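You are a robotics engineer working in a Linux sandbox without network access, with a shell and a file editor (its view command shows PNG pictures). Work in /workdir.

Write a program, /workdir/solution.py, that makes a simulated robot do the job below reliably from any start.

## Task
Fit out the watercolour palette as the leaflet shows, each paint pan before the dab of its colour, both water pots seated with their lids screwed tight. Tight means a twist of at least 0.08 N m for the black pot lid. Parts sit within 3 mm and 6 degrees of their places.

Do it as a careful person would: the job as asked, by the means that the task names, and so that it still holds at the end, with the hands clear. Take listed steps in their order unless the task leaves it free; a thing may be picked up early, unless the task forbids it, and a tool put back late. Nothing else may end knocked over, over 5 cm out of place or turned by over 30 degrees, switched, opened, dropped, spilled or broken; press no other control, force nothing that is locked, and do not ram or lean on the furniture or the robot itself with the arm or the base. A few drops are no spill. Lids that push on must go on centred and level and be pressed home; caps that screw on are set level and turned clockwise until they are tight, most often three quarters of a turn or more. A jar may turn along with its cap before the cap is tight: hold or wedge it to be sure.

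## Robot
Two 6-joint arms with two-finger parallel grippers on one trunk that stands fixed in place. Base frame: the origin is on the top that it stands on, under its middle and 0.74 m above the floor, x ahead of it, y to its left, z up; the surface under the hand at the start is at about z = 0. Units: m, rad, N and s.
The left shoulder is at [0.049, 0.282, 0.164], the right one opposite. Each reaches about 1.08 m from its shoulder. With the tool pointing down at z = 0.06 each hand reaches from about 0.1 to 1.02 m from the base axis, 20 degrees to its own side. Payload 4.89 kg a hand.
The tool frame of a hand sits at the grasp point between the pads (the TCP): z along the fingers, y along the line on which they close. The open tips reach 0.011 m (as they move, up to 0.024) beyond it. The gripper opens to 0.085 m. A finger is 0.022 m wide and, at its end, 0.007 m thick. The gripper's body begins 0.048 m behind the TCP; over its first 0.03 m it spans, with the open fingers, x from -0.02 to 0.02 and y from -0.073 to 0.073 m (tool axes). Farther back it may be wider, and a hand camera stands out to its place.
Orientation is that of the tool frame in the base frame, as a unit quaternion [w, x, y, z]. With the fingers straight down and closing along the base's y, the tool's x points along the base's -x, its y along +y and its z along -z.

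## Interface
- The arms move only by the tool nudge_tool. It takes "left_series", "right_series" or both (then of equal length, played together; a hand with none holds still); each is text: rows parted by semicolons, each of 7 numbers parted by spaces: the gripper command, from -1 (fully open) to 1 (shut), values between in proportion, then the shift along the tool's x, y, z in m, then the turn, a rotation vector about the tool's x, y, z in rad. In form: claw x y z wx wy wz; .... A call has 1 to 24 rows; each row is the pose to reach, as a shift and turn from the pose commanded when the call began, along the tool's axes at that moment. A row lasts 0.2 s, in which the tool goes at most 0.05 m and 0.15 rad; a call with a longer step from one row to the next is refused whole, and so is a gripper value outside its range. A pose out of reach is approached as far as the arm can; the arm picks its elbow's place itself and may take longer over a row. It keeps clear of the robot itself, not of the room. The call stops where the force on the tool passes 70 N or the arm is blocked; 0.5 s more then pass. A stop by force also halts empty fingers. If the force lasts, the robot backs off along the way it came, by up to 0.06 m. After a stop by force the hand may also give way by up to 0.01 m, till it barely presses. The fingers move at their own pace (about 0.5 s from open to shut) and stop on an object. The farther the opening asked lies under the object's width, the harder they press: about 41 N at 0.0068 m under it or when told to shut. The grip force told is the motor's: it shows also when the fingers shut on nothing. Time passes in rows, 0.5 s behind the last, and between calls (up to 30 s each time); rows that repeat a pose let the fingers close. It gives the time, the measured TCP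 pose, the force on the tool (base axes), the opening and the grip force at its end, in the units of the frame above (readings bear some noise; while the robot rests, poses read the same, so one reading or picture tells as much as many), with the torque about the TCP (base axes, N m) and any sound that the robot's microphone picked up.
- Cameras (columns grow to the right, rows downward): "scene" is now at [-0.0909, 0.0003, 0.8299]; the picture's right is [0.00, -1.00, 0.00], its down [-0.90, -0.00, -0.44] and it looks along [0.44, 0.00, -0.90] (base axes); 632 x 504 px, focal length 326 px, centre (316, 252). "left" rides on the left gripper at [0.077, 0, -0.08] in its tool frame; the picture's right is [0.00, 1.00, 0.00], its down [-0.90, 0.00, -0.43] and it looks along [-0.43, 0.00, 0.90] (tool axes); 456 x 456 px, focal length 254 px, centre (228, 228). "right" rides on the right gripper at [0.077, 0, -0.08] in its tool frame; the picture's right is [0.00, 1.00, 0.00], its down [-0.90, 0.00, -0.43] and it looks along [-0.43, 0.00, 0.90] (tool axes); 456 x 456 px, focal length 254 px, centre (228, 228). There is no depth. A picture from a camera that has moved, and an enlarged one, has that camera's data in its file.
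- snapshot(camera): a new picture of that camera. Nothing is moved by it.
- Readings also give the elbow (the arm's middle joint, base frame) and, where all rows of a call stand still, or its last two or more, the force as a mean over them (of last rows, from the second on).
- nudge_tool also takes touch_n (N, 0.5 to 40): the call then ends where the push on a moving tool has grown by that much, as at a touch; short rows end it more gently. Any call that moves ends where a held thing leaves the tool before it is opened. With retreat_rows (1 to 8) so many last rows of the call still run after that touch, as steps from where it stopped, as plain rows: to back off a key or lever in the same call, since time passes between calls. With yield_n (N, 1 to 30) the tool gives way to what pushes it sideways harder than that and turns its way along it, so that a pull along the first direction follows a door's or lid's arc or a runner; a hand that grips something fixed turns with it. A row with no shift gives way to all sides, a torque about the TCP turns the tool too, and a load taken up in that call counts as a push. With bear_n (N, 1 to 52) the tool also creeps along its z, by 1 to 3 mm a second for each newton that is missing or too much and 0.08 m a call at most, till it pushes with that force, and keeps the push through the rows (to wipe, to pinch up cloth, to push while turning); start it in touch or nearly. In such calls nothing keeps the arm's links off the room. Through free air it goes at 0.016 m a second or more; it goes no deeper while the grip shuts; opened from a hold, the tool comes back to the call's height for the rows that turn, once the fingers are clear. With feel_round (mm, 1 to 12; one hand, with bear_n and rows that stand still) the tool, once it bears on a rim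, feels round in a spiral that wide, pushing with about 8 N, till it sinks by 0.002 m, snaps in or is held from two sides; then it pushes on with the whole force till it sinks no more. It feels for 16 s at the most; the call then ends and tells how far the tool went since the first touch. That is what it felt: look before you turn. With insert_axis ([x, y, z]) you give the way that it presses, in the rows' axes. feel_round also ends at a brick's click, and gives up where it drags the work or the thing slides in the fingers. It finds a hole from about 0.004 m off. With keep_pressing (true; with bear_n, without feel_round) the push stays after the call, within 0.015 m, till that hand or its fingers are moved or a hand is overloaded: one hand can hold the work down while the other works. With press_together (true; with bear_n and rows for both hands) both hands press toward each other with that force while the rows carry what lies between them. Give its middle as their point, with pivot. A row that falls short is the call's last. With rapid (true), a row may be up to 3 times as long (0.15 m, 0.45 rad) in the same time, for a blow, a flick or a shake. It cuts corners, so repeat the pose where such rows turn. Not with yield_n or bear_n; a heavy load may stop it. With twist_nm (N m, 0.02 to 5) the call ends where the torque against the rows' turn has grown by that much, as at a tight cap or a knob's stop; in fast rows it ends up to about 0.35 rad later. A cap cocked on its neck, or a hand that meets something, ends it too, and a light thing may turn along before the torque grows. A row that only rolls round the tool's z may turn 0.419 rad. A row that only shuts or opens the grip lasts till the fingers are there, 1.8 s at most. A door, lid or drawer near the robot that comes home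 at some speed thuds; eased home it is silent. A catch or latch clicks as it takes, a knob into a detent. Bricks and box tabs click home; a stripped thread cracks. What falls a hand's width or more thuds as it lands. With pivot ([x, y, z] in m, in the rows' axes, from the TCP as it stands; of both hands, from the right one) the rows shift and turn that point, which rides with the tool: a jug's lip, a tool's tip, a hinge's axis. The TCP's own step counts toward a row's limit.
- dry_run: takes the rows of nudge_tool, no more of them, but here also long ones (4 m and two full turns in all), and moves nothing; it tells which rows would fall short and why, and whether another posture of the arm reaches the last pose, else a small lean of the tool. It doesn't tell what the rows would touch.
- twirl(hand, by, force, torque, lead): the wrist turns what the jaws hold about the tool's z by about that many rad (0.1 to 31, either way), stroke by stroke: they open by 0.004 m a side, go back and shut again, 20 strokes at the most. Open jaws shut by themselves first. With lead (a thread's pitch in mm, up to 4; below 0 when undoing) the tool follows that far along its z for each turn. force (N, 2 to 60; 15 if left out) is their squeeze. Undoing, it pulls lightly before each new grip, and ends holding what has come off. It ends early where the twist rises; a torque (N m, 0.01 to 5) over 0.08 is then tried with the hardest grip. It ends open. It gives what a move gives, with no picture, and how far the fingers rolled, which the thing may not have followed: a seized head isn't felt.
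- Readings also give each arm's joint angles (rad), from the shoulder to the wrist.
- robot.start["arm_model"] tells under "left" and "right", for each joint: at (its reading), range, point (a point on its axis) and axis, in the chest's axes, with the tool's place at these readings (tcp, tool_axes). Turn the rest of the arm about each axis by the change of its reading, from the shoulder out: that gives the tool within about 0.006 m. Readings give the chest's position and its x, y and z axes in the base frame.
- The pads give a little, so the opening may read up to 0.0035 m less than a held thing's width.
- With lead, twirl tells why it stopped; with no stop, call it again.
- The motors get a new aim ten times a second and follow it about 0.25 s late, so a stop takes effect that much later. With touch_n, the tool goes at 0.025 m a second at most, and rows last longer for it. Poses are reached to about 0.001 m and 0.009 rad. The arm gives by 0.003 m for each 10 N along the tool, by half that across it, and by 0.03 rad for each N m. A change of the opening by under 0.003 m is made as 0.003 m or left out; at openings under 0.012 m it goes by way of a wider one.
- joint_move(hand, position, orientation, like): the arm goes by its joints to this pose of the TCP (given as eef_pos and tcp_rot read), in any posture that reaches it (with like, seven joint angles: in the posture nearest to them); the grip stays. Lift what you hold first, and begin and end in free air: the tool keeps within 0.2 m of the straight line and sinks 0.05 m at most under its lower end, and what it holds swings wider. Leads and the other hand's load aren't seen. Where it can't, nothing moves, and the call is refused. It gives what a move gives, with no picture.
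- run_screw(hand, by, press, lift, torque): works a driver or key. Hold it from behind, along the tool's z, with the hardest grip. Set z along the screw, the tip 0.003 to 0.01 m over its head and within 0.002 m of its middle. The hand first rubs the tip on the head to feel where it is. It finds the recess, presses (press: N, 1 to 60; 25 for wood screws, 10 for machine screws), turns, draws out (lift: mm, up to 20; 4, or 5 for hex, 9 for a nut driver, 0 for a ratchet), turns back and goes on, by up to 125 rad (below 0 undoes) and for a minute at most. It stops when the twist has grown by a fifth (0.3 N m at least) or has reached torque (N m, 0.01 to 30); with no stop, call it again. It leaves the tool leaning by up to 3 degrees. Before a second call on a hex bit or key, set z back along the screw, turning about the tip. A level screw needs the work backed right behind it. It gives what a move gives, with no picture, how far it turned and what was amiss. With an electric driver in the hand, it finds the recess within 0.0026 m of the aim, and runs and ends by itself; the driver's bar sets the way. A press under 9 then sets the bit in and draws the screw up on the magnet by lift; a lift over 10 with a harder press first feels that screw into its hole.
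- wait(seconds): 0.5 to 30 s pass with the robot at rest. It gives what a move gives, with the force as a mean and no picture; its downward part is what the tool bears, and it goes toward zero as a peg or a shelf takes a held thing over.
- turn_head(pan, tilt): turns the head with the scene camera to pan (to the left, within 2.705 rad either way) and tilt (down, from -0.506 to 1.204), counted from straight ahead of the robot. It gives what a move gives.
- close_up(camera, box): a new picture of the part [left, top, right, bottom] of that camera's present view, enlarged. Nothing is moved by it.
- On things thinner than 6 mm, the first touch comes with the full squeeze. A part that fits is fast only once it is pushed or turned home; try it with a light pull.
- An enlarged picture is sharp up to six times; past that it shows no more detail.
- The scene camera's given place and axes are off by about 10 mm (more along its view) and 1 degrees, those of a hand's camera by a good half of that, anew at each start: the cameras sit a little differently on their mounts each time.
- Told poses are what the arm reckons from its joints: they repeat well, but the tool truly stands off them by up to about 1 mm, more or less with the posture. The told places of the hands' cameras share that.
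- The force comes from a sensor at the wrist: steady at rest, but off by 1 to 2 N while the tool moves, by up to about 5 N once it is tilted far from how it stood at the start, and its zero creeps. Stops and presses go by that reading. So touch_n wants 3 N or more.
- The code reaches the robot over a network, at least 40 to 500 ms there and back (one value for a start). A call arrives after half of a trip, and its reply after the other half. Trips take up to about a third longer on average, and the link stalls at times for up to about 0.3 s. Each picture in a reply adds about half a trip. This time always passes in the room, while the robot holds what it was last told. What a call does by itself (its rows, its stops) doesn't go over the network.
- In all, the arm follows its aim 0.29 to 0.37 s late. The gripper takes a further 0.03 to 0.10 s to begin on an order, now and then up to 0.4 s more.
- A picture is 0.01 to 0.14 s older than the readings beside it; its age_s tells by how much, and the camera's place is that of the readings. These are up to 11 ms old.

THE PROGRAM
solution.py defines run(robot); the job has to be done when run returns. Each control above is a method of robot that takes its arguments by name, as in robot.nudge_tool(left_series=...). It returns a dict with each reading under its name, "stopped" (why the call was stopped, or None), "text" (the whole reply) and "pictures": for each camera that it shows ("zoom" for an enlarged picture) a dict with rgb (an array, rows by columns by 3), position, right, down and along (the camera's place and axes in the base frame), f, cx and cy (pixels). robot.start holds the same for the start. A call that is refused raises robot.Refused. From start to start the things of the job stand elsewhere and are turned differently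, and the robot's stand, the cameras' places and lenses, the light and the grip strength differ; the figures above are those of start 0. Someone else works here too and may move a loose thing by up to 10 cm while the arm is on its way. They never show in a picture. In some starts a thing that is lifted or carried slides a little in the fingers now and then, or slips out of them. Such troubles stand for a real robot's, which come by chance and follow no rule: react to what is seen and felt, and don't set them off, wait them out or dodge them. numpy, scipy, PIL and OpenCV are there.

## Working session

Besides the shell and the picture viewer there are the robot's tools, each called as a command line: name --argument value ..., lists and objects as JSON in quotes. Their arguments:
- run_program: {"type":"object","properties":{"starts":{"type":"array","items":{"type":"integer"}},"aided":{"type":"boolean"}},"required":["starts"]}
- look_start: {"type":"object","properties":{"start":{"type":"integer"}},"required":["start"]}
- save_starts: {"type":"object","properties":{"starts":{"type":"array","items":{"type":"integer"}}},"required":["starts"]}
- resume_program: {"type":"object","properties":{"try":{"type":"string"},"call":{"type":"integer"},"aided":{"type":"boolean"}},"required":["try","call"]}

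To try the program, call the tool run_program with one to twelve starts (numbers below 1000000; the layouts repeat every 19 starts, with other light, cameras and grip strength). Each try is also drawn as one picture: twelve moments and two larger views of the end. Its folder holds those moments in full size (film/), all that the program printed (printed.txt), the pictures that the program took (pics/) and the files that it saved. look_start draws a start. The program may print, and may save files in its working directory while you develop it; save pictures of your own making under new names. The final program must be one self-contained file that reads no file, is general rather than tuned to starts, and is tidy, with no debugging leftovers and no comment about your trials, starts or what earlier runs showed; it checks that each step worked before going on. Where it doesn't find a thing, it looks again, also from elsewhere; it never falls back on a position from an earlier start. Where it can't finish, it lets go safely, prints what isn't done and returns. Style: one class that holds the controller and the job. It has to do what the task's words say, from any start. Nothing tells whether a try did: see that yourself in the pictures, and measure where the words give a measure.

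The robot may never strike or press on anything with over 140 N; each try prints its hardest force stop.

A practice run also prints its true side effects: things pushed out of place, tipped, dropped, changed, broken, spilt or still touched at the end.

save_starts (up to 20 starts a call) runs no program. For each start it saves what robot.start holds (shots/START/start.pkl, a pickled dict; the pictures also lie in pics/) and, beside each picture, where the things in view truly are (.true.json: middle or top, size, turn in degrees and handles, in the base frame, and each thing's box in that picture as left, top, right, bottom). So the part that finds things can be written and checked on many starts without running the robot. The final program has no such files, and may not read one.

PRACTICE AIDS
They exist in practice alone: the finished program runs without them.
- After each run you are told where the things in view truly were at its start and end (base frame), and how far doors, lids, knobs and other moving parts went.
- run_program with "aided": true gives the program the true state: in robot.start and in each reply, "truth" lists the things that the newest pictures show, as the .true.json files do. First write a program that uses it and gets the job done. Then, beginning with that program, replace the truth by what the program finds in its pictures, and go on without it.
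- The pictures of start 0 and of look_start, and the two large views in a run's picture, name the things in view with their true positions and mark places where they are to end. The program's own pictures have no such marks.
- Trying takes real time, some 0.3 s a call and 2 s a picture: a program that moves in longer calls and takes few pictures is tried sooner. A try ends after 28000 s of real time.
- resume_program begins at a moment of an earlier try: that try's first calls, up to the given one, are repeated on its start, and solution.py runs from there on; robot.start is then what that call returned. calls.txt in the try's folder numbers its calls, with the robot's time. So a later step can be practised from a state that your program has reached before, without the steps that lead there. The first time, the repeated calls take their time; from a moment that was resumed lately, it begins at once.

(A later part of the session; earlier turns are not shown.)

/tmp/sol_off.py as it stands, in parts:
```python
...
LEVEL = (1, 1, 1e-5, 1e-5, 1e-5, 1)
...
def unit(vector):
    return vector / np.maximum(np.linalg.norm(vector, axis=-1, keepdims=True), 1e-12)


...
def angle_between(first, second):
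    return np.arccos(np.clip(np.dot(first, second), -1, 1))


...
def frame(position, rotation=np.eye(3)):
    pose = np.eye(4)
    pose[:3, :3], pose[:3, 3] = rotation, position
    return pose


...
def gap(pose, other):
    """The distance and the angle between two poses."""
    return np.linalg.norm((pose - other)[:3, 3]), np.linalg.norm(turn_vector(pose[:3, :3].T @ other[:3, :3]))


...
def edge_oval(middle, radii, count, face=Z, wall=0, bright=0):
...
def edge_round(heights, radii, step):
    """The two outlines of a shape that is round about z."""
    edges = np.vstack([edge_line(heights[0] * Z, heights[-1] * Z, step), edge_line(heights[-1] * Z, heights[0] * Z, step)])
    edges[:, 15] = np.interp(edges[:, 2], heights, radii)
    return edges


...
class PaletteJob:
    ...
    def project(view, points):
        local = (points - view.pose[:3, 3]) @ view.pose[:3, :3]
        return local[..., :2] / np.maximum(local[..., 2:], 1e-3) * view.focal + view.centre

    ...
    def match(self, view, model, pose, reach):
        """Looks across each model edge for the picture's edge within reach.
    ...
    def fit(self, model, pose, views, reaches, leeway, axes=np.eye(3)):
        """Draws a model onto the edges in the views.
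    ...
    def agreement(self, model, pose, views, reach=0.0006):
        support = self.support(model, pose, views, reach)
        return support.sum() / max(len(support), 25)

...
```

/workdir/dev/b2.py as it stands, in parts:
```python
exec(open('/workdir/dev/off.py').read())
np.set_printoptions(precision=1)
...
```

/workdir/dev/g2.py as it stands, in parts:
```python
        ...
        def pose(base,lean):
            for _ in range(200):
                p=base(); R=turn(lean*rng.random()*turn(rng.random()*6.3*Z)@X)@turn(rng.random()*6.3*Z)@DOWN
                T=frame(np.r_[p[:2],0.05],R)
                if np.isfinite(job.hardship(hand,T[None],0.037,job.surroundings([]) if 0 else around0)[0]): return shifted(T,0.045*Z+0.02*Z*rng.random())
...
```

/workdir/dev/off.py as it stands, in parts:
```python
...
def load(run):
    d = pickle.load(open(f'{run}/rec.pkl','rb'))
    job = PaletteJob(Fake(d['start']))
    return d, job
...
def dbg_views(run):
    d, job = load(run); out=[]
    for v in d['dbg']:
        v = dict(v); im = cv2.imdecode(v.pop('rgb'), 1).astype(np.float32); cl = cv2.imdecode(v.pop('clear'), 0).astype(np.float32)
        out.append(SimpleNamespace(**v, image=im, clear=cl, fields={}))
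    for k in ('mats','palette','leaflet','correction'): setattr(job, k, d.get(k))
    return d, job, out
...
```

View /tmp/v.png

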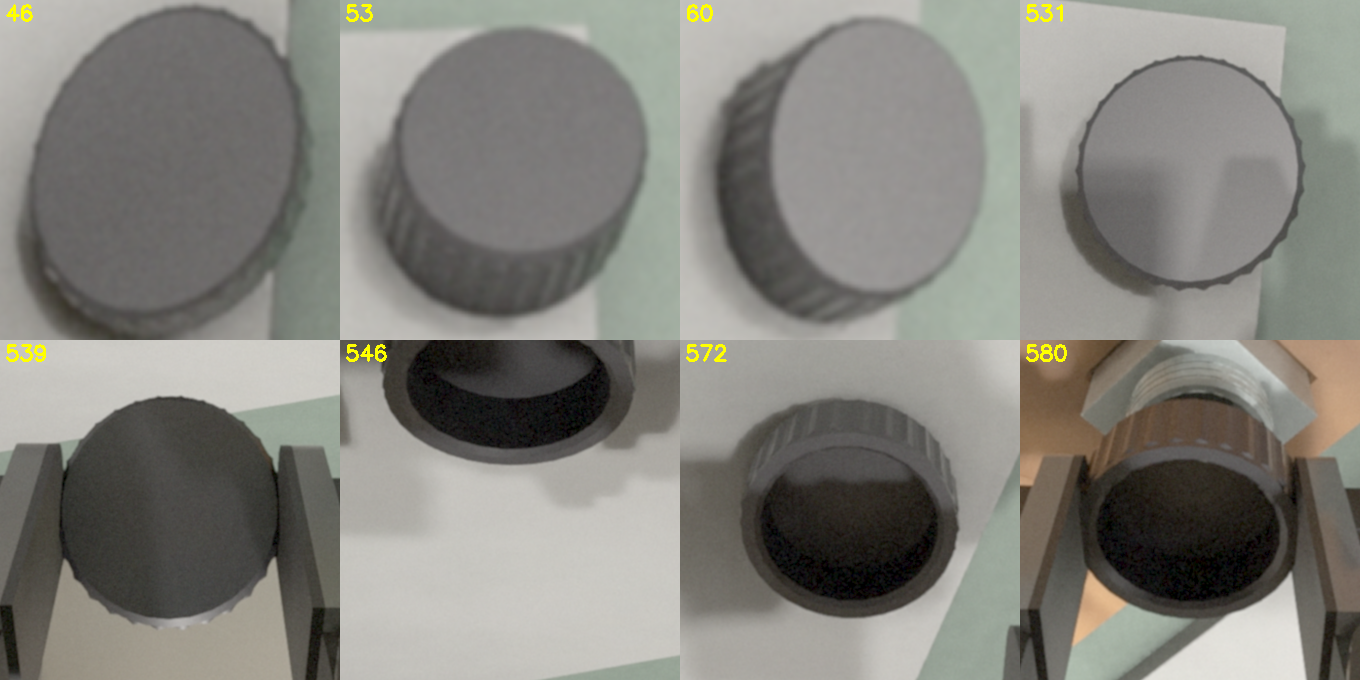

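```bash
cd /workdir; export OMP_NUM_THREADS=1 OPENBLAS_NUM_THREADS=1; cat > dev/l2.py <<'E'
exec(open('/workdir/dev/off.py').read())
cases=[]
for run in sorted(glob.glob('runs/01[89]_*')):
    d,job,vs=dbg_views(run); st=[v for v in vs if v.tag=='stock'][:3]
    for k,p in st[0].items:
        if k=='lid' and abs(p[2,2])>0.99 and abs(p[2,3]-0.0165)<0.002:
            near=[v for v in vs if v.tag=='again' and v.items[0][0]=='lid' and gap(v.items[0][1],p)[0]<0.004][:1]
            def crop(v):
                c=job.project(v,p[:3,3]); s=int(0.04*v.focal/np.linalg.norm(p[:3,3]-v.pose[:3,3])); a=np.maximum(c.astype(int)-s,0)
                w=SimpleNamespace(**vars(v)); w.image=v.image[a[1]:a[1]+2*s,a[0]:a[0]+2*s].copy(); w.clear=v.clear[a[1]:a[1]+2*s,a[0]:a[0]+2*s].copy(); w.centre=v.centre-a; w.items=None; return w
            cases.append((run,frame((*p[:2,3],0.0165)),[crop(v) for v in st],[crop(v) for v in near]))
pickle.dump(cases,open('/tmp/lids.pkl','wb')); print(len(cases))
E
python dev/l2.py; cat > dev/l3.py <<'E'
exec(open('/workdir/dev/off.py').read())
cases=pickle.load(open('/tmp/lids.pkl','rb')); d,job=load('runs/018_start0')
def model(zt,rt,zb,rb,rs): return np.vstack([edge_oval(zt*Z,rt,48,Z,1),edge_oval(zb*Z,rb,48,-Z,1),edge_round((-0.0075,0.0065),(rs,rs),0.003)])
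def miss(m,pose,views):
    out=[]
    for v in views:
        pts,pl,w=job.match(v,m,pose,0.0012)
        if not len(pts): continue
        e=((pts-v.pose[:3,3])*pl).sum(1); rad=unit((pts-pose[:3,3])*(1,1,0)); out.append(np.c_[e,(pl*rad).sum(1),pl[:,2],w])
    return np.vstack(out)
P=[0.0072,0.018,-0.0073,0.0182,0.0188]
for it in range(3):
    m=model(*P); R=[[],[],[]]; free=[]
    for run,p,st,near in cases:
        q=job.fit(m,p,st,(0.003,0.002,0.001,0.001),LEVEL); f=job.fit(m,q,st,(0.003,0.002,0.0015,0.001),[0.005,0.005,0.002,0.1,0.1,0.2])
        free.append([np.degrees(angle_between(f[:3,2],Z)),f[2,3]*1000,job.agreement(m,f,st,0.0008),job.agreement(m,q,st,0.0008)])
        for k,part in enumerate((m[:48],m[48:96],m[96:])): R[k].append(miss(part,q,st))
    print(np.array(P)*1000,'free fit tilt,z,ag,ag level',np.mean(free,0),np.min(free,0)[2:])
    S=[]
    for k in range(3):
        r=np.vstack(R[k]); w=r[:,3]/(1+(r[:,0]/0.0005)**2); A=r[:,1:3] if k<2 else r[:,1:2]
        S.append(-np.linalg.solve((A.T*w)@A+np.eye(A.shape[1])*0.01,(A.T*w)@r[:,0])); print('  ',k,len(r),r[:,3].mean().round(2),S[-1]*1000)
    P=[P[0]+S[0][1],P[1]+S[0][0],P[2]+S[1][1],P[3]+S[1][0],P[4]+S[2][0]]
E
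python dev/l3.py
```

```text
36
[ 7.2 18.  -7.3 18.2 18.8] free fit tilt,z,ag,ag level [ 2.7069 16.4396  0.9378  0.9376] [0.8838 0.884 ]
   0 5184 0.96 [-0.0326  0.2838]
   1 1622 0.96 [0.2397 0.1016]
   2 904 0.99 [0.0679]
[ 7.4838 17.9674 -7.1984 18.4397 18.8679] free fit tilt,z,ag,ag level [ 2.0268 16.4204  0.9393  0.9416] [0.9026 0.8993]
   0 5184 0.96 [-0.0676  0.2778]
   1 1620 0.96 [0.1492 0.1555]
   2 904 0.99 [0.0298]
[ 7.7616 17.8998 -7.0429 18.5889 18.8976] free fit tilt,z,ag,ag level [ 1.0913 16.4671  0.9434  0.9406] [0.8964 0.8915]
   0 5184 0.96 [-0.0549  0.1742]
   1 1610 0.96 [0.0677 0.156 ]
   2 904 0.99 [0.0112]
```

```bash
cd /workdir; ls; ls src dev; cat src/00_head.py
```

```text
__pycache__
dev
mont.py
pics
runs
shots
solution.py
src
start0
dev:
a1.py
a2.py
a3.py
a4.py
b1.py
b2.py
ba.py
base.py
build.sh
c1.py
c2.py
chk.py
d1.py
dbg.py
e1.py
e2.py
e3.py
ed.py
f1.py
g1.py
g2.py
h1.py
h2.py
h3.py
h4.py
h5.py
k1.py
l1.py
l2.py
l3.py
m1.py
m2.py
m3.py
mkwalls.py
off.py
p1.py
p2.py
p3.py
q1.py
q2.py
q3.py
q4.py
rec.py
s1.py
s10.py
s2.py
s3.py
s4.py
s5.py
s6.py
s7.py
s8.py
s9.py
show.py
t1.py
v.py
vis0.py
w1.py
w2.py
x1.py
x2.py
x3.py

src:
00_head.py
10_vision.py
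20_motion.py
30_setup.py
40_detect.py
45_stock.py
50_plan.py
60_handle.py
70_job.py
"""Fits out the watercolour palette: paint pans, water pots, lids, brushes and dishes.

Every part is found by fitting an edge model of it to the pictures. Grasps and
paths are planned against a height map of what has been found.
"""
import itertools
from types import SimpleNamespace

import cv2
import numpy as np
from scipy.optimize import least_squares, linear_sum_assignment
from scipy.spatial.transform import Rotation

X, Y, Z = np.eye(3)
NONE = np.zeros(3)
DOWN = np.diag([-1.0, 1.0, -1.0])
SIDE = {"left": 1, "right": -1}
OTHER = {"left": "right", "right": "left"}

# The robot.
ARM_BASE = np.array([0.06, 0.42, 0.164])
UPPER_ARM, FOREARM, WRIST_OFFSET, WRIST_LINK, HAND_LENGTH = 0.425, 0.392, 0.134, 0.1, 0.242
ELBOW_LIMIT, ROLL_LIMIT = 2.80, 2.88
FULL_OPENING = 0.085
ROW_SHIFT, ROW_TURN, MAX_ROWS = 0.047, 0.143, 24
ROBOT_FEET = [(0.06, 0.42, 0.08, 0.1), (0.06, -0.42, 0.08, 0.1), (-0.01, 0, 0.06, 0.9)]  # x, y, radius, top
MAST = [((0, 0, 0), (-0.09, 0, 0.8), 0.02), ((-0.01, 0, 0), (-0.01, 0, 0.035), 0.045)]  # two ends and a radius
SELF_MARGIN, WALL_MARGIN = 0.035, 0.012
PARKING = {"left": np.array([0.50, 0.40, 0.40]), "right": np.array([0.55, -0.30, 0.42])}
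ROOMY_SPOTS = np.array([[0.38, 0.28, 0], [0.42, 0.02, 0]])  # toward which the left hand makes its detours

# The furnishings. The palette's frame lies in the middle of its top face. Walls rise at the table's far and right edges.
TABLE_SIZE, WALL_SIDES = (0.850, 1.238), (X, -Y)
PALETTE_SIZE, PALETTE_TOP = (0.296, 0.220), 0.020
MAT_SIZE, MAT_TOP = (0.300, 0.260), 0.009
LEAFLET_WIDTH, LEAFLET_SLOPE, LEAFLET_LEAN = 0.420, 0.297, 0.55
PAN_PITCH = 0.033
PAN_PLACES = [(-0.128 + PAN_PITCH * column, 0.072 - 0.060 * row) for row in range(2) for column in range(6)]
DAB_OFFSET = 0.026
POT_PLACES = [(0.112, 0.074), (0.112, 0.004)]
DISH_PLACES = [(0.044, -0.072), (0.110, -0.072)]
BRUSH_PLACES = {"red": (-0.068, -0.052), "blue": (-0.068, -0.088)}
REST_OFFSET, REST_FLOOR, REST_TOP = 0.026, 0.008, 0.016

# The parts: their boxes, and how deep they sit in their places.
SIZE = {
    "pan": np.array([0.021, 0.032, 0.015]),
    "pot": np.array([0.036, 0.036, 0.038]),
    "lid": np.array([0.037, 0.037, 0.015]),
    "dish": np.array([0.050, 0.050, 0.018]),
    "brush": np.array([0.145, 0.012, 0.012]),
}
STOCK = {"pan": 12, "pot": 2, "lid": 2, "dish": 2, "brush": 2}
SEAT_DEPTH = {"pan": 0.005, "pot": 0.009, "dish": 0.004, "brush": -REST_FLOOR}
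SEAT_SHIFT, SEAT_SLIDE, SEAT_TURN, SEAT_TILT = 0.0023, 0.0017, np.radians(4.5), np.radians(2.8)
POCKETED = ("pan", "pot", "dish")
POT_BODY = 0.026
TALLEST_PART = 0.047

# The lids' thread. The twist is what a lid is tightened to, with a margin over the 0.08 N m asked.
THREAD_PITCH, THREAD_TRAVEL, TIGHT_TWIST = 0.003, 0.0048, 0.13
STROKE, STROKE_ROW, LAST_STEP, LAST_STEPS = 2.4, 0.12, 0.04, 15

# Handling. A grip's depth is how far the finger tips reach past the part's middle.
GRIP_DEPTHS = {"pan": (0.005, 0.0025, 0.0007, -0.001, -0.0025, -0.004), "pot": (0.008, 0.005, 0.002, -0.001, -0.004),
               "lid": (0.0035, 0.0015, -0.001, -0.0035), "dish": (0.003, 0.001, -0.001, -0.004), "brush": (0.009, 0.0065, 0.004, 0.002)}
RIM_HEIGHT = {"pan": 0.0022, "pot": 0.003, "lid": 0.0025, "dish": 0.0008}  # a part that bears this high has missed its pocket
SEATING_PUSH = 8
GRIP_PLAY, SQUEEZE, HOVER = 0.009, 0.012, 0.045
MOST_TRIES = 24

# The leeway of a fit for a thing that stands level: shifts in m, then turns in rad.
LEVEL = (1, 1, 1e-5, 1e-5, 1e-5, 1)

# The height map.
MAP_CORNER, MAP_CELL, MAP_SHAPE = np.array([-0.2, -0.9]), 0.002, (600, 1000)


def unit(vector):
    return vector / np.maximum(np.linalg.norm(vector, axis=-1, keepdims=True), 1e-12)


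def turn(vector):
    return Rotation.from_rotvec(vector).as_matrix()


def turn_vector(matrix):
    return Rotation.from_matrix(matrix).as_rotvec()


def wrap(angle):
    return (angle + np.pi) % (2 * np.pi) - np.pi


def angle_between(first, second):
    return np.arccos(np.clip(np.dot(first, second), -1, 1))


def swing(start, end):
    """The shortest rotation vector that takes one unit vector to another."""
    return unit(np.cross(start, end)) * angle_between(start, end)


def frame(position, rotation=np.eye(3)):
    pose = np.eye(4)
    pose[:3, :3], pose[:3, 3] = rotation, position
    return pose


def inverse(pose):
    return frame(-pose[:3, :3].T @ pose[:3, 3], pose[:3, :3].T)


def shifted(pose, shift):
    return frame(pose[:3, 3] + shift, pose[:3, :3])


def carry(pose, points):
    return np.asarray(points) @ pose[:3, :3].T + pose[:3, 3]


def gap(pose, other):
    """The distance and the angle between two poses."""
    return np.linalg.norm((pose - other)[:3, 3]), np.linalg.norm(turn_vector(pose[:3, :3].T @ other[:3, :3]))


def rod_distances(points, starts, spans):
    """For each of many cases, the distances from some points to some straight lines between two ends."""
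    lengths = (spans ** 2).sum(2)[:, None] + 1e-9
    along = points @ spans.transpose(0, 2, 1) - (starts * spans).sum(2)[:, None]
    direct = (points ** 2).sum(2)[..., None] - 2 * points @ starts.transpose(0, 2, 1) + (starts ** 2).sum(2)[:, None]
    share = np.clip(along / lengths, 0, 1)
    return np.sqrt(np.maximum(direct - share * (2 * along - share * lengths), 0))


def grid(*axes):
    return np.stack(np.meshgrid(*axes, indexing="ij"), -1).reshape(-1, len(axes))


def span(half, step):
    """Evenly spaced values from -half to half."""
    return np.linspace(-half, half, 2 * int(round(half / step)) + 1)


def sample(image, pixels):
    """Bilinear samples of an image at a two-dimensional array of pixels; zero outside it."""
    return cv2.remap(image, np.ascontiguousarray(pixels, np.float32), None, cv2.INTER_LINEAR)


# An edge model is an array with one row for each point on an edge: its place, the
# edge's direction, the normals of the two faces that meet there, the direction of its
# brighter side where that is known, and a radius. With a radius, the point lies on the
# axis of something round and stands for its outline.

def edge_line(start, end, step, face=NONE, other_face=NONE, bright=NONE):
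    start, end = np.array(start, float), np.array(end, float)
    count = max(2, round(np.linalg.norm(end - start) / step))
    points = start + np.outer((np.arange(count) + 0.5) / count, end - start)
    return np.c_[points, np.tile(np.r_[unit(end - start), face, other_face, bright, 0], (count, 1))]


def edge_rectangle(middle, size, step, face=Z, wall=0, bright=0):
    """A level rectangle. Wall and bright count outward; a wall of 0 is a flat mark."""
    edges = []
    for out, along in ((X, Y), (-X, Y), (Y, X), (-Y, X)):
        centre, half = np.array(middle) + out * np.r_[size, 0] / 2, along * np.r_[size, 0] / 2
        edges.append(edge_line(centre - half, centre + half, step, face, wall * out if wall else face, bright * out))
    return np.vstack(edges)


def edge_oval(middle, radii, count, face=Z, wall=0, bright=0):
    angles = (np.arange(count) + 0.5) * 2 * np.pi / count
    radii = np.r_[np.broadcast_to(radii, 2), 0]
    out = np.c_[np.cos(angles), np.sin(angles), np.zeros(count)]
    faces = np.tile(face, (count, 1))
    return np.c_[middle + out * radii, unit(np.cross(Z, out) * radii), faces,
                 wall * out if wall else faces, bright * out, np.zeros(count)]


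def edge_box(size, bottom, top, step):
    edges = [edge_rectangle(top * Z, size, step, Z, 1, -1), edge_rectangle(bottom * Z, size, step, -Z, 1)]
    for x, y in grid([-1, 1], [-1, 1]):
        corner = np.array([x * size[0], y * size[1], 0]) / 2
        edges.append(edge_line(corner + bottom * Z, corner + top * Z, step, x * X, y * Y))
    return np.vstack(edges)


def edge_round(heights, radii, step):
    """The two outlines of a shape that is round about z."""
    edges = np.vstack([edge_line(heights[0] * Z, heights[-1] * Z, step), edge_line(heights[-1] * Z, heights[0] * Z, step)])
    edges[:, 15] = np.interp(edges[:, 2], heights, radii)
    return edges


def posed(model, pose):
    edges = model.copy()
    edges[:, :15] = (model[:, :15].reshape(-1, 3) @ pose[:3, :3].T).reshape(-1, 15)
    edges[:, :3] += pose[:3, 3]
    return edges


def edge_models():
    palette = [edge_rectangle(NONE, PALETTE_SIZE, 0.006, Z, 1)]
    palette += [edge_rectangle((-0.0455, y + DAB_OFFSET, 0), (0.198, 0.014), 0.005, bright=-1) for _, y in PAN_PLACES[::6]]
    dabs = [edge_oval((x, y + DAB_OFFSET, 0), (0.01233, 0.0053), 14, bright=1) for x, y in PAN_PLACES]
    pockets = [edge_rectangle((x, y, 0), (0.0237, 0.0347), 0.006, bright=1) for x, y in PAN_PLACES]
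    pockets += [edge_rectangle((x, y, 0), (0.039, 0.039), 0.004, bright=1) for x, y in POT_PLACES]
    pockets += [edge_oval((x, y, 0), 0.0264, 40, bright=1) for x, y in DISH_PLACES]
    sheet = edge_rectangle(LEAFLET_SLOPE / 2 * X, (LEAFLET_SLOPE, LEAFLET_WIDTH), 0.008)

    pan = [edge_box(SIZE["pan"][:2], -0.0075, 0.0075, 0.0025),
           edge_rectangle(0.0075 * Z, SIZE["pan"][:2] - 0.002, 0.002, bright=1)]
    pot = [edge_box(SIZE["pot"][:2], -0.019, POT_BODY - 0.019, 0.004), edge_round((0.011, 0.019), (0.015, 0.015), 0.003),
           edge_oval(0.019 * Z, 0.015, 36, bright=-1), edge_oval(0.019 * Z, 0.0124, 36, bright=1)]
    dish = [edge_oval(0.0083 * Z, 0.0249, 60, Z, 1, -1), edge_oval(0.009 * Z, 0.0223, 60, bright=1),
            edge_oval(-0.007 * Z, 0.025, 50, -Z, 1), edge_round((-0.007, 0.008), (0.025, 0.025), 0.003)]
    lid = [edge_oval(0.0072 * Z, 0.018, 48, Z, 1), edge_oval(-0.0073 * Z, 0.0182, 48, -Z, 1),
           edge_round((-0.0075, 0.0065), (0.0188, 0.0188), 0.003)]
    brush = [edge_round((-0.0725, -0.0425, 0.034), (0.0025, 0.006, 0.006), 0.002),
             edge_oval(0.034 * Z, 0.006, 24, NONE, 1), edge_oval(0.0545 * Z, 0.004, 16, NONE, 1),
             edge_oval(-0.0725 * Z, 0.0025, 12, NONE, 1)]
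    return {
        "board": np.vstack(palette),
        "palette": np.vstack(palette + dabs),
        "pockets": np.vstack(palette + dabs + pockets),
        "mat": edge_rectangle(NONE, MAT_SIZE, 0.008, Z, 1, -1),
        "table": edge_rectangle(NONE, TABLE_SIZE, 0.02),
        "leaflet": posed(sheet, frame(0.005 * Z, turn((LEAFLET_LEAN - np.pi / 2) * Y))),
        "pan": np.vstack(pan),
        "pot": np.vstack(pot),
        "dish": np.vstack(dish),
        "lid": np.vstack(lid),
        "brush": posed(np.vstack(brush), frame(NONE, turn(np.pi / 2 * Y))),
    }


class PaletteJob:
    """The controller of both arms and the job that it does with them."""

    def __init__(self, robot):
        self.robot = robot
        self.reading = dict(robot.start)
        self.models = edge_models()
        self.aim = {hand: self.measured(hand) for hand in SIDE}
        self.opening = {hand: FULL_OPENING for hand in SIDE}
        self.mount = {hand: inverse(self.told_camera(robot.start["pictures"][hand])) @ self.aim[hand] for hand in SIDE}
        self.correction = {camera: np.eye(4) for camera in ("left", "right", "scene")}
        self.palette = self.leaflet = None
        self.mats = {}
        self.walls = []
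        self.cradles = []
        self.parts = []
        self.slots = []
        self.stock = dict(STOCK)
        self.load = None
        self.failures = []
        self.phantoms = []
        self.surveyed = []
        self.parked = {hand: True for hand in SIDE}
        self.grips = {kind: self.possible_grips(kind) for kind in SIZE}
```

```bash
cd /workdir; cat src/10_vision.py
```

```text
    # ----------------------------------------------------------------- pictures

    @staticmethod
    def told_camera(picture):
        axes = np.array([picture["right"], picture["down"], picture["along"]]).T
        return frame(picture["position"], Rotation.from_matrix(axes).as_matrix())

    @staticmethod
    def project(view, points):
        local = (points - view.pose[:3, 3]) @ view.pose[:3, :3]
        return local[..., :2] / np.maximum(local[..., 2:], 1e-3) * view.focal + view.centre

    @staticmethod
    def joined(images, axis):
        """Joins images, evening out their exposures."""
        gains = [1.0]
        for before, after in zip(images, images[1:]):
            gains.append(gains[-1] * np.median((before.take(-1, axis) + 1) / (after.take(0, axis) + 1)))
        return np.concatenate([image * np.float32(gain / np.mean(gains)) for image, gain in zip(images, gains)], axis)

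    def make_view(self, camera, pictures):
        """One view from rows of pictures that adjoin each other."""
        first = pictures[0][0]
        rows = [self.joined([picture["rgb"].astype(np.float32) for picture in row], 1) for row in pictures]
        rgb = self.joined(rows, 0)
        told = self.told_camera(first)
        view = SimpleNamespace(
            camera=camera, told=told, pose=told @ self.correction[camera], focal=first["f"],
            centre=np.array([first["cx"], first["cy"]]) - 0.5, fields={},
            image=cv2.GaussianBlur(rgb, (0, 0), 0.7), clear=np.ones(rgb.shape[:2], np.float32))
        if camera != "scene":
            view.tool = told @ self.mount[camera]
            view.opening = self.reading[f"{camera}_gripper_width"]
        return view

    def photo(self, camera, points=None, tiles=1):
        """A picture of the whole view, or an enlarged one (tiles by tiles) of the given points."""
        if points is None:
            reply = self.robot.snapshot(camera=camera)
            return self.make_view(camera, [[reply["pictures"][camera]]])
        whole = self.robot.start["pictures"][camera]
        told = self.told_camera(whole) if camera == "scene" else self.aim[camera] @ inverse(self.mount[camera])
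        if camera == "scene":
            told = self.head_camera
        lens = SimpleNamespace(pose=told @ self.correction[camera], focal=whole["f"], centre=(whole["cx"], whole["cy"]))
        full = np.array(whole["rgb"].shape[1::-1])
        pixels = np.clip(self.project(lens, points), 0, full)
        share = np.clip((np.ptp(pixels, axis=0) / full).max() / tiles, 1 / 6, 1 / tiles)
        size = (full * share).astype(int)
        corner = np.clip((pixels.min(0) + pixels.max(0) - size * tiles) / 2, 0, full - size * tiles).astype(int)
        boxes = [[np.r_[corner + size * (i, j), corner + size * (i + 1, j + 1)].tolist() for i in range(tiles)] for j in range(tiles)]
        return self.make_view(camera, [[self.robot.close_up(camera=camera, box=box)["pictures"]["zoom"] for box in row] for row in boxes])

    def hide(self, view, points):
        """Marks the outline of a solid that stands in the way as not to be looked at."""
        hull = cv2.convexHull(np.clip(self.project(view, points), -2e4, 2e4).astype(np.int32))
        cv2.fillConvexPoly(view.clear, hull, 0)

    def hide_fingers(self, view):
        half, tip = view.opening / 2, self.tip_length(view.opening)
        for side in (-1, 1):
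            pad = grid([-0.012, 0.012], [half - 0.001, half + 0.009], [tip + 0.001, tip - 0.035])
            links = np.vstack([grid([-0.015, 0.015], [half - 0.001, half + 0.016], [tip - 0.03]),
                               grid([-0.02, 0.02], [half - 0.003, half + 0.036], [tip - 0.05]),
                               grid([-0.02, 0.02], [0.008, 0.075], [-0.06])])
            for solid in (pad, links):
                self.hide(view, carry(view.tool, solid * (1, side, 1)))
        self.hide(view, carry(view.tool, grid([-0.022, 0.022], [-0.07, 0.07], [-0.046, -0.07])))
        return view

    # -------------------------------------------------------------- edge models

    def edges_in_sight(self, view, edges):
        """The edges that face the camera, with their pixels and their directions in the picture."""
        rays = unit(view.pose[:3, 3] - edges[:, :3])
        facing = np.maximum((rays * edges[:, 6:9]).sum(1), (rays * edges[:, 9:12]).sum(1))
        endwise = np.abs((rays * edges[:, 3:6]).sum(1))
        keep = ((facing > 0.12) | (edges[:, 15] > 0)) & (endwise < 0.97)
        edges = edges[keep]
        edges[:, :3] += unit(np.cross(edges[:, 3:6], rays[keep])) * edges[:, 15:]
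        pixels = self.project(view, edges[:, :3])
        return edges, pixels, unit(self.project(view, edges[:, :3] + 1e-3 * edges[:, 3:6]) - pixels)

    def match(self, view, model, pose, reach):
        """Looks across each model edge for the picture's edge within reach.

        Returns the model's points, the normals of the planes through the camera and
        the edges found, and how distinct these edges are, from 0 to 1.
        """
        edges, pixels, along = self.edges_in_sight(view, posed(model, pose))
        if len(edges):
            seen = sample(view.clear, pixels[None])[0] > 0.99
            edges, pixels, along = edges[seen], pixels[seen], along[seen]
        if not len(edges):
            return np.zeros((0, 3)), np.zeros((0, 3)), np.zeros(0)
        across = np.c_[-along[:, 1], along[:, 0]]
        scale = view.focal / np.linalg.norm(edges[:, :3] - view.pose[:3, 3], axis=1)
        radius = np.maximum(reach * scale, 1.0)
        offsets = span(np.ceil(radius.max()) + 2, 0.5)
        ruler = pixels[:, None] + across[:, None] * offsets[:, None]
        sideways = (along * np.clip(0.0004 * scale, 0.8, 3)[:, None])[:, None]
        profile = sum(sample(view.image, ruler + k * sideways) for k in (-1, 0, 1)) / 3
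        usable = sample(view.clear, ruler) > 0.99
        change = profile[:, 4:] - profile[:, :-4]
        steepness = np.linalg.norm(change, axis=2)
        contrast = steepness / (profile[:, 2:-2].mean(2) + 25) * (usable[:, 4:] & usable[:, :-4])

        brighter = np.sign(((self.project(view, edges[:, :3] + 1e-3 * edges[:, 12:15]) - pixels) * across).sum(1).round(6))
        brighter[edges[:, 8] < 0.5] = 0
        contrast[brighter[:, None] * change.sum(2) < 0] = 0

        offsets, contrast = offsets[3:-3], contrast[:, 1:-1]
        peak = (steepness[:, 1:-1] >= steepness[:, :-2]) & (steepness[:, 1:-1] > steepness[:, 2:])
        nearness = np.exp(-(offsets / radius[:, None]) ** 2) * (np.abs(offsets) <= radius[:, None] + 0.25)
        distinct = peak * contrast ** 2 / (contrast ** 2 + 0.07 ** 2)
        rows, best = np.arange(len(edges)), (distinct * contrast ** 0.25 * nearness).argmax(1)
        before, at, after = (steepness[rows, best + k] for k in range(3))
        found = offsets[best] + np.clip(0.25 * (before - after) / np.minimum(before - 2 * at + after, -1e-6), -0.25, 0.25)
        rays = np.c_[(pixels + across * found[:, None] - view.centre) / view.focal, np.ones(len(edges))]
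        planes = unit(np.cross(rays, np.c_[along, np.zeros(len(edges))])) @ view.pose[:3, :3].T
        return edges[:, :3], planes, distinct[rows, best] * (nearness[rows, best] > 0)

    def fit(self, model, pose, views, reaches, leeway, axes=np.eye(3)):
        """Draws a model onto the edges in the views.

        Leeway tells how far it may be expected to shift along and turn about the axes.
        """
        start, stiffness = pose, (0.0005 / np.array(leeway, float)) ** 2
        for reach in reaches:
            matches = [self.match(view, model, pose, reach) for view in views]
            points, planes, weights = (np.concatenate(part) for part in zip(*matches))
            levels = np.concatenate([found[1] @ view.pose[:3, 3] for view, found in zip(views, matches)])
            local = carry(inverse(pose), points)
            for _ in range(3):
                arms = local @ pose[:3, :3].T
                misses = ((arms + pose[:3, 3]) * planes).sum(1) - levels
                slopes = np.c_[planes @ axes, np.cross(arms, planes) @ axes]
                weighted = slopes.T * weights / (1 + (misses / (0.35 * reach)) ** 2)
                strayed = np.r_[(pose[:3, 3] - start[:3, 3]) @ axes, turn_vector(pose[:3, :3] @ start[:3, :3].T) @ axes]
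                step = -np.linalg.solve(weighted @ slopes + np.diag(stiffness), weighted @ misses + stiffness * strayed)
                pose = frame(pose[:3, 3] + axes @ step[:3], turn(axes @ step[3:]) @ pose[:3, :3])
        return pose

    def support(self, model, pose, views, reach=0.0006):
        """For each model point in sight, how well the pictures bear it out, from 0 to 1."""
        return np.concatenate([self.match(view, model, pose, reach)[2] for view in views])

    def agreement(self, model, pose, views, reach=0.0006):
        support = self.support(model, pose, views, reach)
        return support.sum() / max(len(support), 25)

    @staticmethod
    def edge_field(view, blur):
        """The edges of a picture as vectors at twice their angle, spread by some pixels."""
        blur = round(2 * blur + 0.5) / 2
        if blur not in view.fields:
            level = view.image.mean(2, keepdims=True) + 25
            dx, dy = (cv2.Sobel(view.image, -1, k, 1 - k, scale=0.25) / level for k in (1, 0))
            xx, yy, xy = (dx * dx).sum(2), (dy * dy).sum(2), (dx * dy).sum(2)
            field = np.dstack([xx - yy, 2 * xy]) * (view.clear / (xx + yy + 0.12 ** 2))[..., None]
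            view.fields[blur] = cv2.GaussianBlur(field, (0, 0), blur)
        return view.fields[blur]

    def search(self, model, poses, shifts, views, blur):
        """Tries a model at each of the poses with each of the shifts.

        Returns the poses with their best shifts, the best of them first.
        """
        found = []
        for pose in poses:
            edges, total, count = posed(model, pose), np.zeros(len(shifts)), 1
            for view in views:
                seen, _, along = self.edges_in_sight(view, edges)
                if len(seen):
                    field = self.edge_field(view, blur * view.focal / np.linalg.norm(pose[:3, 3] - view.pose[:3, 3]))
                    axes = view.pose[:3, :3].astype(np.float32)
                    local = (shifts.astype(np.float32) @ axes)[:, None] + (seen[:, :3] - view.pose[:3, 3]).astype(np.float32) @ axes
                    pixels = local[..., :2] * (view.focal / local[..., 2:]) + view.centre.astype(np.float32)
                    wanted = np.c_[along[:, 1] ** 2 - along[:, 0] ** 2, -2 * along[:, 0] * along[:, 1]]
                    total += sample(field, pixels).reshape(len(shifts), -1) @ wanted.ravel().astype(np.float32)
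                    count += len(seen)
            found.append((total.max() / np.sqrt(count), shifted(pose, shifts[total.argmax()])))
        return [pose for _, pose in sorted(found, key=lambda entry: -entry[0])]

    def find_flat(self, name, middle, extent, yaws, views):
        """Finds a thing that stands level on the table within an extent around the middle."""
        model, guesses = self.models[name], [frame(middle, turn(yaw * Z)) for yaw in yaws]
        shifts = grid(span(0.024, 0.008), span(0.024, 0.008), [0])
        rough = [self.search(model[::3], guesses, block + shifts, views, 0.005)[0]
                 for block in grid(span(extent[0], 0.05), span(extent[1], 0.05), [0])]
        poses = [self.fit(model, pose, views, (0.012, 0.008, 0.005, 0.003), LEVEL) for pose in rough]
        scores = [self.agreement(model, pose, views, 0.002) for pose in poses]
        return poses[np.argmax(scores)], max(scores)

    def without(self, views, parts):
        """Copies of the views in which the parts are hidden."""
        views = [SimpleNamespace(**{**vars(view), "clear": view.clear.copy(), "fields": {}}) for view in views]
        for view, part in itertools.product(views, parts):
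            self.hide(view, carry(part.pose, self.outline(part.kind) * (1 + 0.003 / SIZE[part.kind])))
        return views
```

```bash
cd /workdir; cat src/40_detect.py; cat src/45_stock.py
```

```text
    # ------------------------------------------------------------ finding the parts

    def over_palette(self, points):
        return (np.abs(carry(inverse(self.palette), points)[..., :2]) < np.array(PALETTE_SIZE) / 2).all(-1)

    def showing(self, kind, pose):
        """A part's model but for the edges that are sunk in the palette."""
        points = carry(pose, self.models[kind][:, :3])
        return self.models[kind][(points[:, 2] > PALETTE_TOP - 0.002) | ~self.over_palette(points)]

    @staticmethod
    def aligned(kind, pose, reference):
        """Among the poses of a part that look the same, the one that is turned least from the reference."""
        if kind in ("pan", "pot"):
            spins = [pose @ frame(NONE, turn(quarters * np.pi / 2 * Z)) for quarters in range(0, 4, 2 if kind == "pan" else 1)]
            return min(spins, key=lambda spin: gap(spin, reference)[1])
        axis = 0 if kind == "brush" else 2
        return frame(pose[:3, 3], turn(swing(reference[:3, axis], pose[:3, axis])) @ reference[:3, :3])

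    def near(self, kind, pose, place, leeway=1.0):
        """Whether a part at a pose counts as sitting in a place. Nothing guides a brush lengthwise, so it is held to less."""
        distance, angle = gap(self.aligned(kind, pose, place), place)
        tilt = angle_between(pose[:3, 2], Z) if kind in POCKETED else 0
        slide = abs((pose - place)[:3, 3] @ place[:3, 0]) if kind == "brush" else 0
        return max(distance / SEAT_SHIFT, slide / SEAT_SLIDE, angle / SEAT_TURN, tilt / SEAT_TILT) < leeway

    def busy_spots(self, views, middle, radius):
        """The places around a point where the views show edges that run more ways than one."""
        xs, ys = middle[0] + span(radius, 0.002), middle[1] + span(radius, 0.002)
        points = grid(xs, ys, [0.02]).reshape(len(xs), len(ys), 3)
        total, seen = 0, 0
        for view in views:
            scale = view.focal / np.linalg.norm(middle - view.pose[:3, 3])
            field = self.edge_field(view, 0.0002 * scale)
            field = np.dstack([field, np.maximum(np.linalg.norm(field, axis=2) - 0.1, 0)])
            pixels = self.project(view, points)
            field = cv2.GaussianBlur(sample(cv2.GaussianBlur(field, (0, 0), 0.001 * scale), pixels), (0, 0), 6)
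            clear = sample(view.clear, pixels)
            total, seen = total + clear * (field[..., 2] - 0.6 * np.linalg.norm(field[..., :2], axis=2)), seen + clear
        bustle = total / np.maximum(seen, 1)
        peaks = (bustle == cv2.dilate(bustle, np.ones((7, 7)))) & (bustle > 0.015)
        return points[peaks][np.argsort(-bustle[peaks])] * (1, 1, 0)

    @staticmethod
    def attitudes(kind, upright):
        """Rotations that a part may be found in: upright, or else leaning, on its side or overturned."""
        def spins(degrees, step):
            return [turn(angle * Z) for angle in np.radians(np.arange(0, degrees, step))]

        if kind == "brush":
            return spins(360, 5) if upright else [spin @ turn(tilt * Y) for spin in spins(360, 6) for tilt in (-0.15, 0.15)]
        own = {"pan": spins(180, 15), "pot": spins(90, 15)}.get(kind, [np.eye(3)])
        if upright:
            return own
        leaning = [turn(0.42 * spin[:, 0]) @ other for spin in spins(360, 45) for other in own]
        lying = [spin @ turn(np.pi / 2 * axis) for spin in spins(360, 15) for axis in ((X, Y) if kind == "pan" else (X,))]
        return leaning + lying + [turn(np.pi * X) @ other for other in own]

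    def colour_at(self, view, points, normal):
        """The median colour of points on a face, or None where the view doesn't show it."""
        pixels = self.project(view, points)[None]
        seen = sample(view.clear, pixels)[0] > 0.99
        if seen.sum() < 0.3 * len(points) or unit(view.pose[:3, 3] - points.mean(0)) @ normal < 0.2:
            return None
        return np.median(sample(view.image, pixels)[0][seen], axis=0) + 2

    def tint(self, views, pose, paint, white):
        """A paint's colour against the white beside it, from the view with the least sheen."""
        pairs = [[self.colour_at(view, carry(pose, points), pose[:3, 2]) for points in (paint, white)] for view in views]
        tints = [colour / reference for colour, reference in pairs if colour is not None and reference is not None]
        return min(tints, key=np.sum, default=None)

    def pan_tint(self, pose, views):
        rim = edge_rectangle(0.0075 * Z, SIZE["pan"][:2] - 0.001, 0.002)[:, :3]
        return self.tint(views, pose, grid(span(0.006, 0.002), span(0.01, 0.002), [0.007]), rim)

    def paint_side_up(self, pose, views):
        """A pan's pose or that pose turned over, whichever has its top where the paint is."""
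        both = [pose, pose @ frame(NONE, turn(np.pi * Y))]
        tints = [self.pan_tint(pose, views) for pose in both]
        return both[np.argmin([0.85 if tint is None else tint.min() for tint in tints])]

    def hue(self, pose, views):
        """The shares of red, green and blue in the middle of a part, and its brightness against its surroundings."""
        colours, shades = [], []
        for view in views:
            ray = unit(view.pose[:3, 3] - pose[:3, 3])
            colour = self.colour_at(view, carry(pose, grid(span(0.012, 0.002), span(0.002, 0.002), span(0.002, 0.002))), ray)
            around = self.colour_at(view, pose[:3, 3] + edge_oval(NONE, 0.035, 24)[:, :3], ray)
            if colour is not None and around is not None:
                colours.append(colour / colour.sum())
                shades.append(colour.sum() / around.sum())
        return (np.mean(colours, axis=0), min(shades)) if colours else (np.full(3, np.nan), np.nan)

    def judged(self, kind, pose, views):
        """A sighting: how much speaks for a part at a pose, and its colour where that matters."""
        support = self.support(self.showing(kind, pose), pose, views, 0.0008)
        (red, green, blue), shade = self.hue(pose, views)
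        tint = self.pan_tint(pose, views) if kind == "pan" else None
        plausible = {"pan": tint is None or tint.min() < 0.85,
                     "brush": max(red, blue) > 0.42 and green < 0.33 and min(red, blue) < 0.27,
                     "pot": max(red, green, blue) < 0.41,
                     "dish": max(red, green, blue) < 0.43 and shade > 0.75,
                     "lid": max(red, green, blue) < 0.43 and shade < 0.85}[kind]
        likelihood = 0.85 if kind not in ("pan", "brush") and pose[2, 2] < -0.5 else 1
        return SimpleNamespace(
            kind=kind, pose=pose, plausible=plausible, doubts=0, agreement=support.sum() / max(len(support), 25),
            evidence=likelihood * (support - 0.45).sum() / len(self.models[kind]) / len(views),
            tints=[tint] if tint is not None and plausible and pose[2, 2] > 0.7 else [],
            colour=("red" if red > blue else "blue") if kind == "brush" else None)

    def best_guess(self, kind, spot, upright, views, ground):
        """The best sighting of a part that rests near a spot."""
        model, outline, reach = self.models[kind], self.outline(kind), 0.036 if kind == "brush" else 0.018
        cells = self.cells(spot + grid(span(0.024, 0.006), span(0.024, 0.006), [0]))
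        levels = [level for level in (0, MAT_TOP, PALETTE_TOP) if np.isclose(ground[cells[:, 0], cells[:, 1]], level, atol=0.002).any()]
        if kind == "brush":
            levels += [level + REST_FLOOR for level in levels]
        shifts = grid(span(reach, 0.003), span(reach, 0.003), levels or [0])
        poses = [frame(spot - (outline @ rotation[2]).min() * Z, rotation) for rotation in self.attitudes(kind, upright)]
        poses = self.search(model[::2], poses, shifts, views, 0.0012)[:2 if upright else 6]
        if kind == "brush":
            poses += [poses[0] @ frame(way * X, turn(np.pi * Z)) for way in (-0.038, -0.02, -0.008)]
        leeway = [0.005, 0.005, 0.002, 0.1, 0.1, 0.2]
        poses = [self.fit(model, pose, views, (0.003, 0.002), leeway) for pose in poses]
        if kind == "pan":
            poses = [self.paint_side_up(pose, views) for pose in poses]
        poses = [self.fit(self.showing(kind, pose), pose, views, (0.0015, 0.001), leeway) for pose in poses]
        if kind == "brush":
            poses = [self.aligned(kind, pose, self.levelled(pose, 0)) for pose in poses]
        return max((self.judged(kind, pose, views) for pose in poses), key=lambda sighting: (sighting.plausible, sighting.evidence))

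    @staticmethod
    def distance_to(part, point):
        """How far a point lies from a part's core, seen from above."""
        core = max(SIZE[part.kind][0] - SIZE[part.kind][1], 0) / 2
        offset = (point - part.pose[:3, 3]) * (1, 1, 0)
        return np.linalg.norm((offset - part.pose[:3, 0] * np.clip(offset @ part.pose[:3, 0], -core, core))[:2])

    def overlap(self, first, second):
        room = 0.4 * (SIZE[first.kind][:2].min() + SIZE[second.kind][:2].min())
        return min(self.distance_to(first, second.pose[:3, 3]), self.distance_to(second, first.pose[:3, 3])) < room

    def find_parts(self, views, middle, radius, wanted):
        """Sightings of parts around a point, but for the known ones. Wanted counts them by kind."""
        ground, known, found, doubtful = self.height_map([]), self.parts, [], []

        def missing():
            return [kind for kind, count in wanted.items() if sum(part.kind == kind for part in found) < count]

        def accept(sighting):
            if sighting.kind in missing() and not any(self.overlap(sighting, part) for part in known + found):
                found.append(sighting)

        for upright, tries in ((True, 40), (False, 24)):
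            rest = self.without(views, known + found)
            for spot, kind in itertools.product(self.busy_spots(rest, middle, radius)[:tries], wanted):
                if kind in missing() and all(self.distance_to(part, spot) > 0.5 * SIZE[part.kind][1] for part in known + found):
                    sighting = self.best_guess(kind, spot, upright, rest, ground)
                    if not sighting.plausible:
                        continue
                    if sighting.agreement > 0.8 and sighting.evidence > (0.22 if upright else 0.16):
                        accept(sighting)
                    elif sighting.evidence > 0.11 and all(gap(sighting.pose, pose)[0] > 0.005 for pose in self.phantoms):
                        doubtful.append(sighting)
        for sighting in sorted(doubtful, key=lambda sighting: -sighting.evidence):
            accept(sighting)
        return found

    # -------------------------------------------------------------- taking stock

    def look_around(self, hand, target, radius):
        """Views of the surroundings of a point from three sides, and from other sides each time."""
        height, views = 0.15 + 1.15 * radius, []
        region = target + edge_oval(NONE, radius, 24)[:, :3]
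        spin = turn(0.7 * sum(np.linalg.norm(earlier - target) < 0.05 for earlier in self.surveyed) * Z)
        self.surveyed.append(target)
        for ahead, aside in ((-0.1, -0.42), (0.4, -0.05), (0.05, 0.3), (0.35, -0.4), (0.35, 0.3), (0.0, -0.7), (0.6, 0.0), (0.0, 0.0)):
            eye = target + height * spin @ (ahead, SIDE[hand] * aside, 1)
            if len(views) < 3 and self.go(hand, self.look_from(hand, eye, target), FULL_OPENING):
                self.settle(hand)
                views.append(self.hide_fingers(self.photo(hand, region, 2)))
        return views

    def missing(self):
        """How many parts of each kind there should be besides the ones known."""
        counts = {kind: count - sum(part.kind == kind for part in self.parts) for kind, count in self.stock.items()}
        return {kind: count for kind, count in counts.items() if count > 0}

    def slot_of(self, part):
        return next((slot for slot in self.slots if slot.part is part), None)

    def forget(self, part):
        self.parts = self.others(part)
        if self.slot_of(part):
            self.slot_of(part).part = None

    def confirm(self, part, views):
        """Checks that a part is still where it was, and forgets it if it isn't."""
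        slot = self.slot_of(part)
        if slot and any(other.base is slot and other.part for other in self.slots):
            return
        nearby = [other for other in self.others(part) if self.distance_to(other, part.pose[:3, 3]) < 0.1 and not self.overlap(part, other)]
        views, model = self.without(views, nearby), self.showing(part.kind, part.pose)
        pose = self.fit(model, part.pose, views, (0.002, 0.0015, 0.001), [0.005, 0.005, 0.002, 0.05, 0.05, 0.1])
        support = self.support(model, pose, views, 0.0008)
        if len(support) < 25:
            return
        if support.mean() < (0.4 if slot else 0.55):
            self.forget(part)
        elif not slot:
            part.pose = self.aligned(part.kind, pose, part.pose)
        elif support.mean() > 0.7 and not self.near(part.kind, pose, self.place_of(slot), 1.25):
            slot.part, part.pose = None, pose

    def take_stock(self, views, middle, radius, kinds):
        """Brings the list of parts up to date around a point."""
        for part in list(self.parts):
            if np.linalg.norm((part.pose[:3, 3] - middle)[:2]) < radius:
                self.confirm(part, views)
        wanted = {kind: count for kind, count in self.missing().items() if kind in kinds}
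        for part in self.find_parts(views, middle, radius, wanted):
            self.parts.append(part)
            if part.kind == "brush" and not self.over_palette(part.pose[:3, 3]) and part.pose[2, 3] > MAT_TOP + 0.01:
                self.cradles.append(self.levelled(part.pose, MAT_TOP))

    def survey_mat(self, hand, kinds):
        """Finds a mat more exactly, and the parts on and around it."""
        views = self.look_around(hand, self.mats[hand][:3, 3], 0.215)
        if len(views) < 2:
            return
        mat, score = self.find_flat("mat", self.mats[hand][:3, 3], (0.05, 0.05), span(0.5, 0.035), views)
        if score > 0.4:
            for view in views:
                view.pose = mat @ inverse(self.fit(self.models["mat"], mat, [view], (0.003, 0.002, 0.0015, 0.001), LEVEL)) @ view.pose
            self.mats[hand] = mat
        self.take_stock(views, self.mats[hand][:3, 3], 0.22, kinds)

    def survey(self, point, radius):
        """Takes stock around a point, with the hand on its side."""
        middle = point * (1, 1, 0) + MAT_TOP * Z
        hand = min(SIDE, key=lambda hand: 0.1 * self.parked[hand] - SIDE[hand] * (middle[1] - 0.03))
        views = self.look_around(hand, middle, radius)
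        if len(views) > 1:
            self.follow_palette(hand, self.without(views, self.parts))
            self.take_stock(views, middle, radius, STOCK)

    def survey_about(self, part):
        """Takes stock as far around a part's last place as it may have been moved."""
        self.survey(part.pose[:3, 3], 0.115 + SIZE[part.kind][0] / 2)

    def search_table(self, kind):
        """Looks for the missing parts of a kind: where it looked last, on the mats and then everywhere."""
        spots = [self.surveyed[-1], "left", "right", self.palette[:3, 3]] + list(grid([0.22, 0.48], [0.5, 0.2, -0.2, -0.5], [0]))
        for spot in spots:
            if kind not in self.missing():
                return
            if isinstance(spot, str):
                self.survey_mat(spot, STOCK)
            else:
                self.survey(spot, 0.2)
        self.stock[kind] -= self.missing().get(kind, 0)
```

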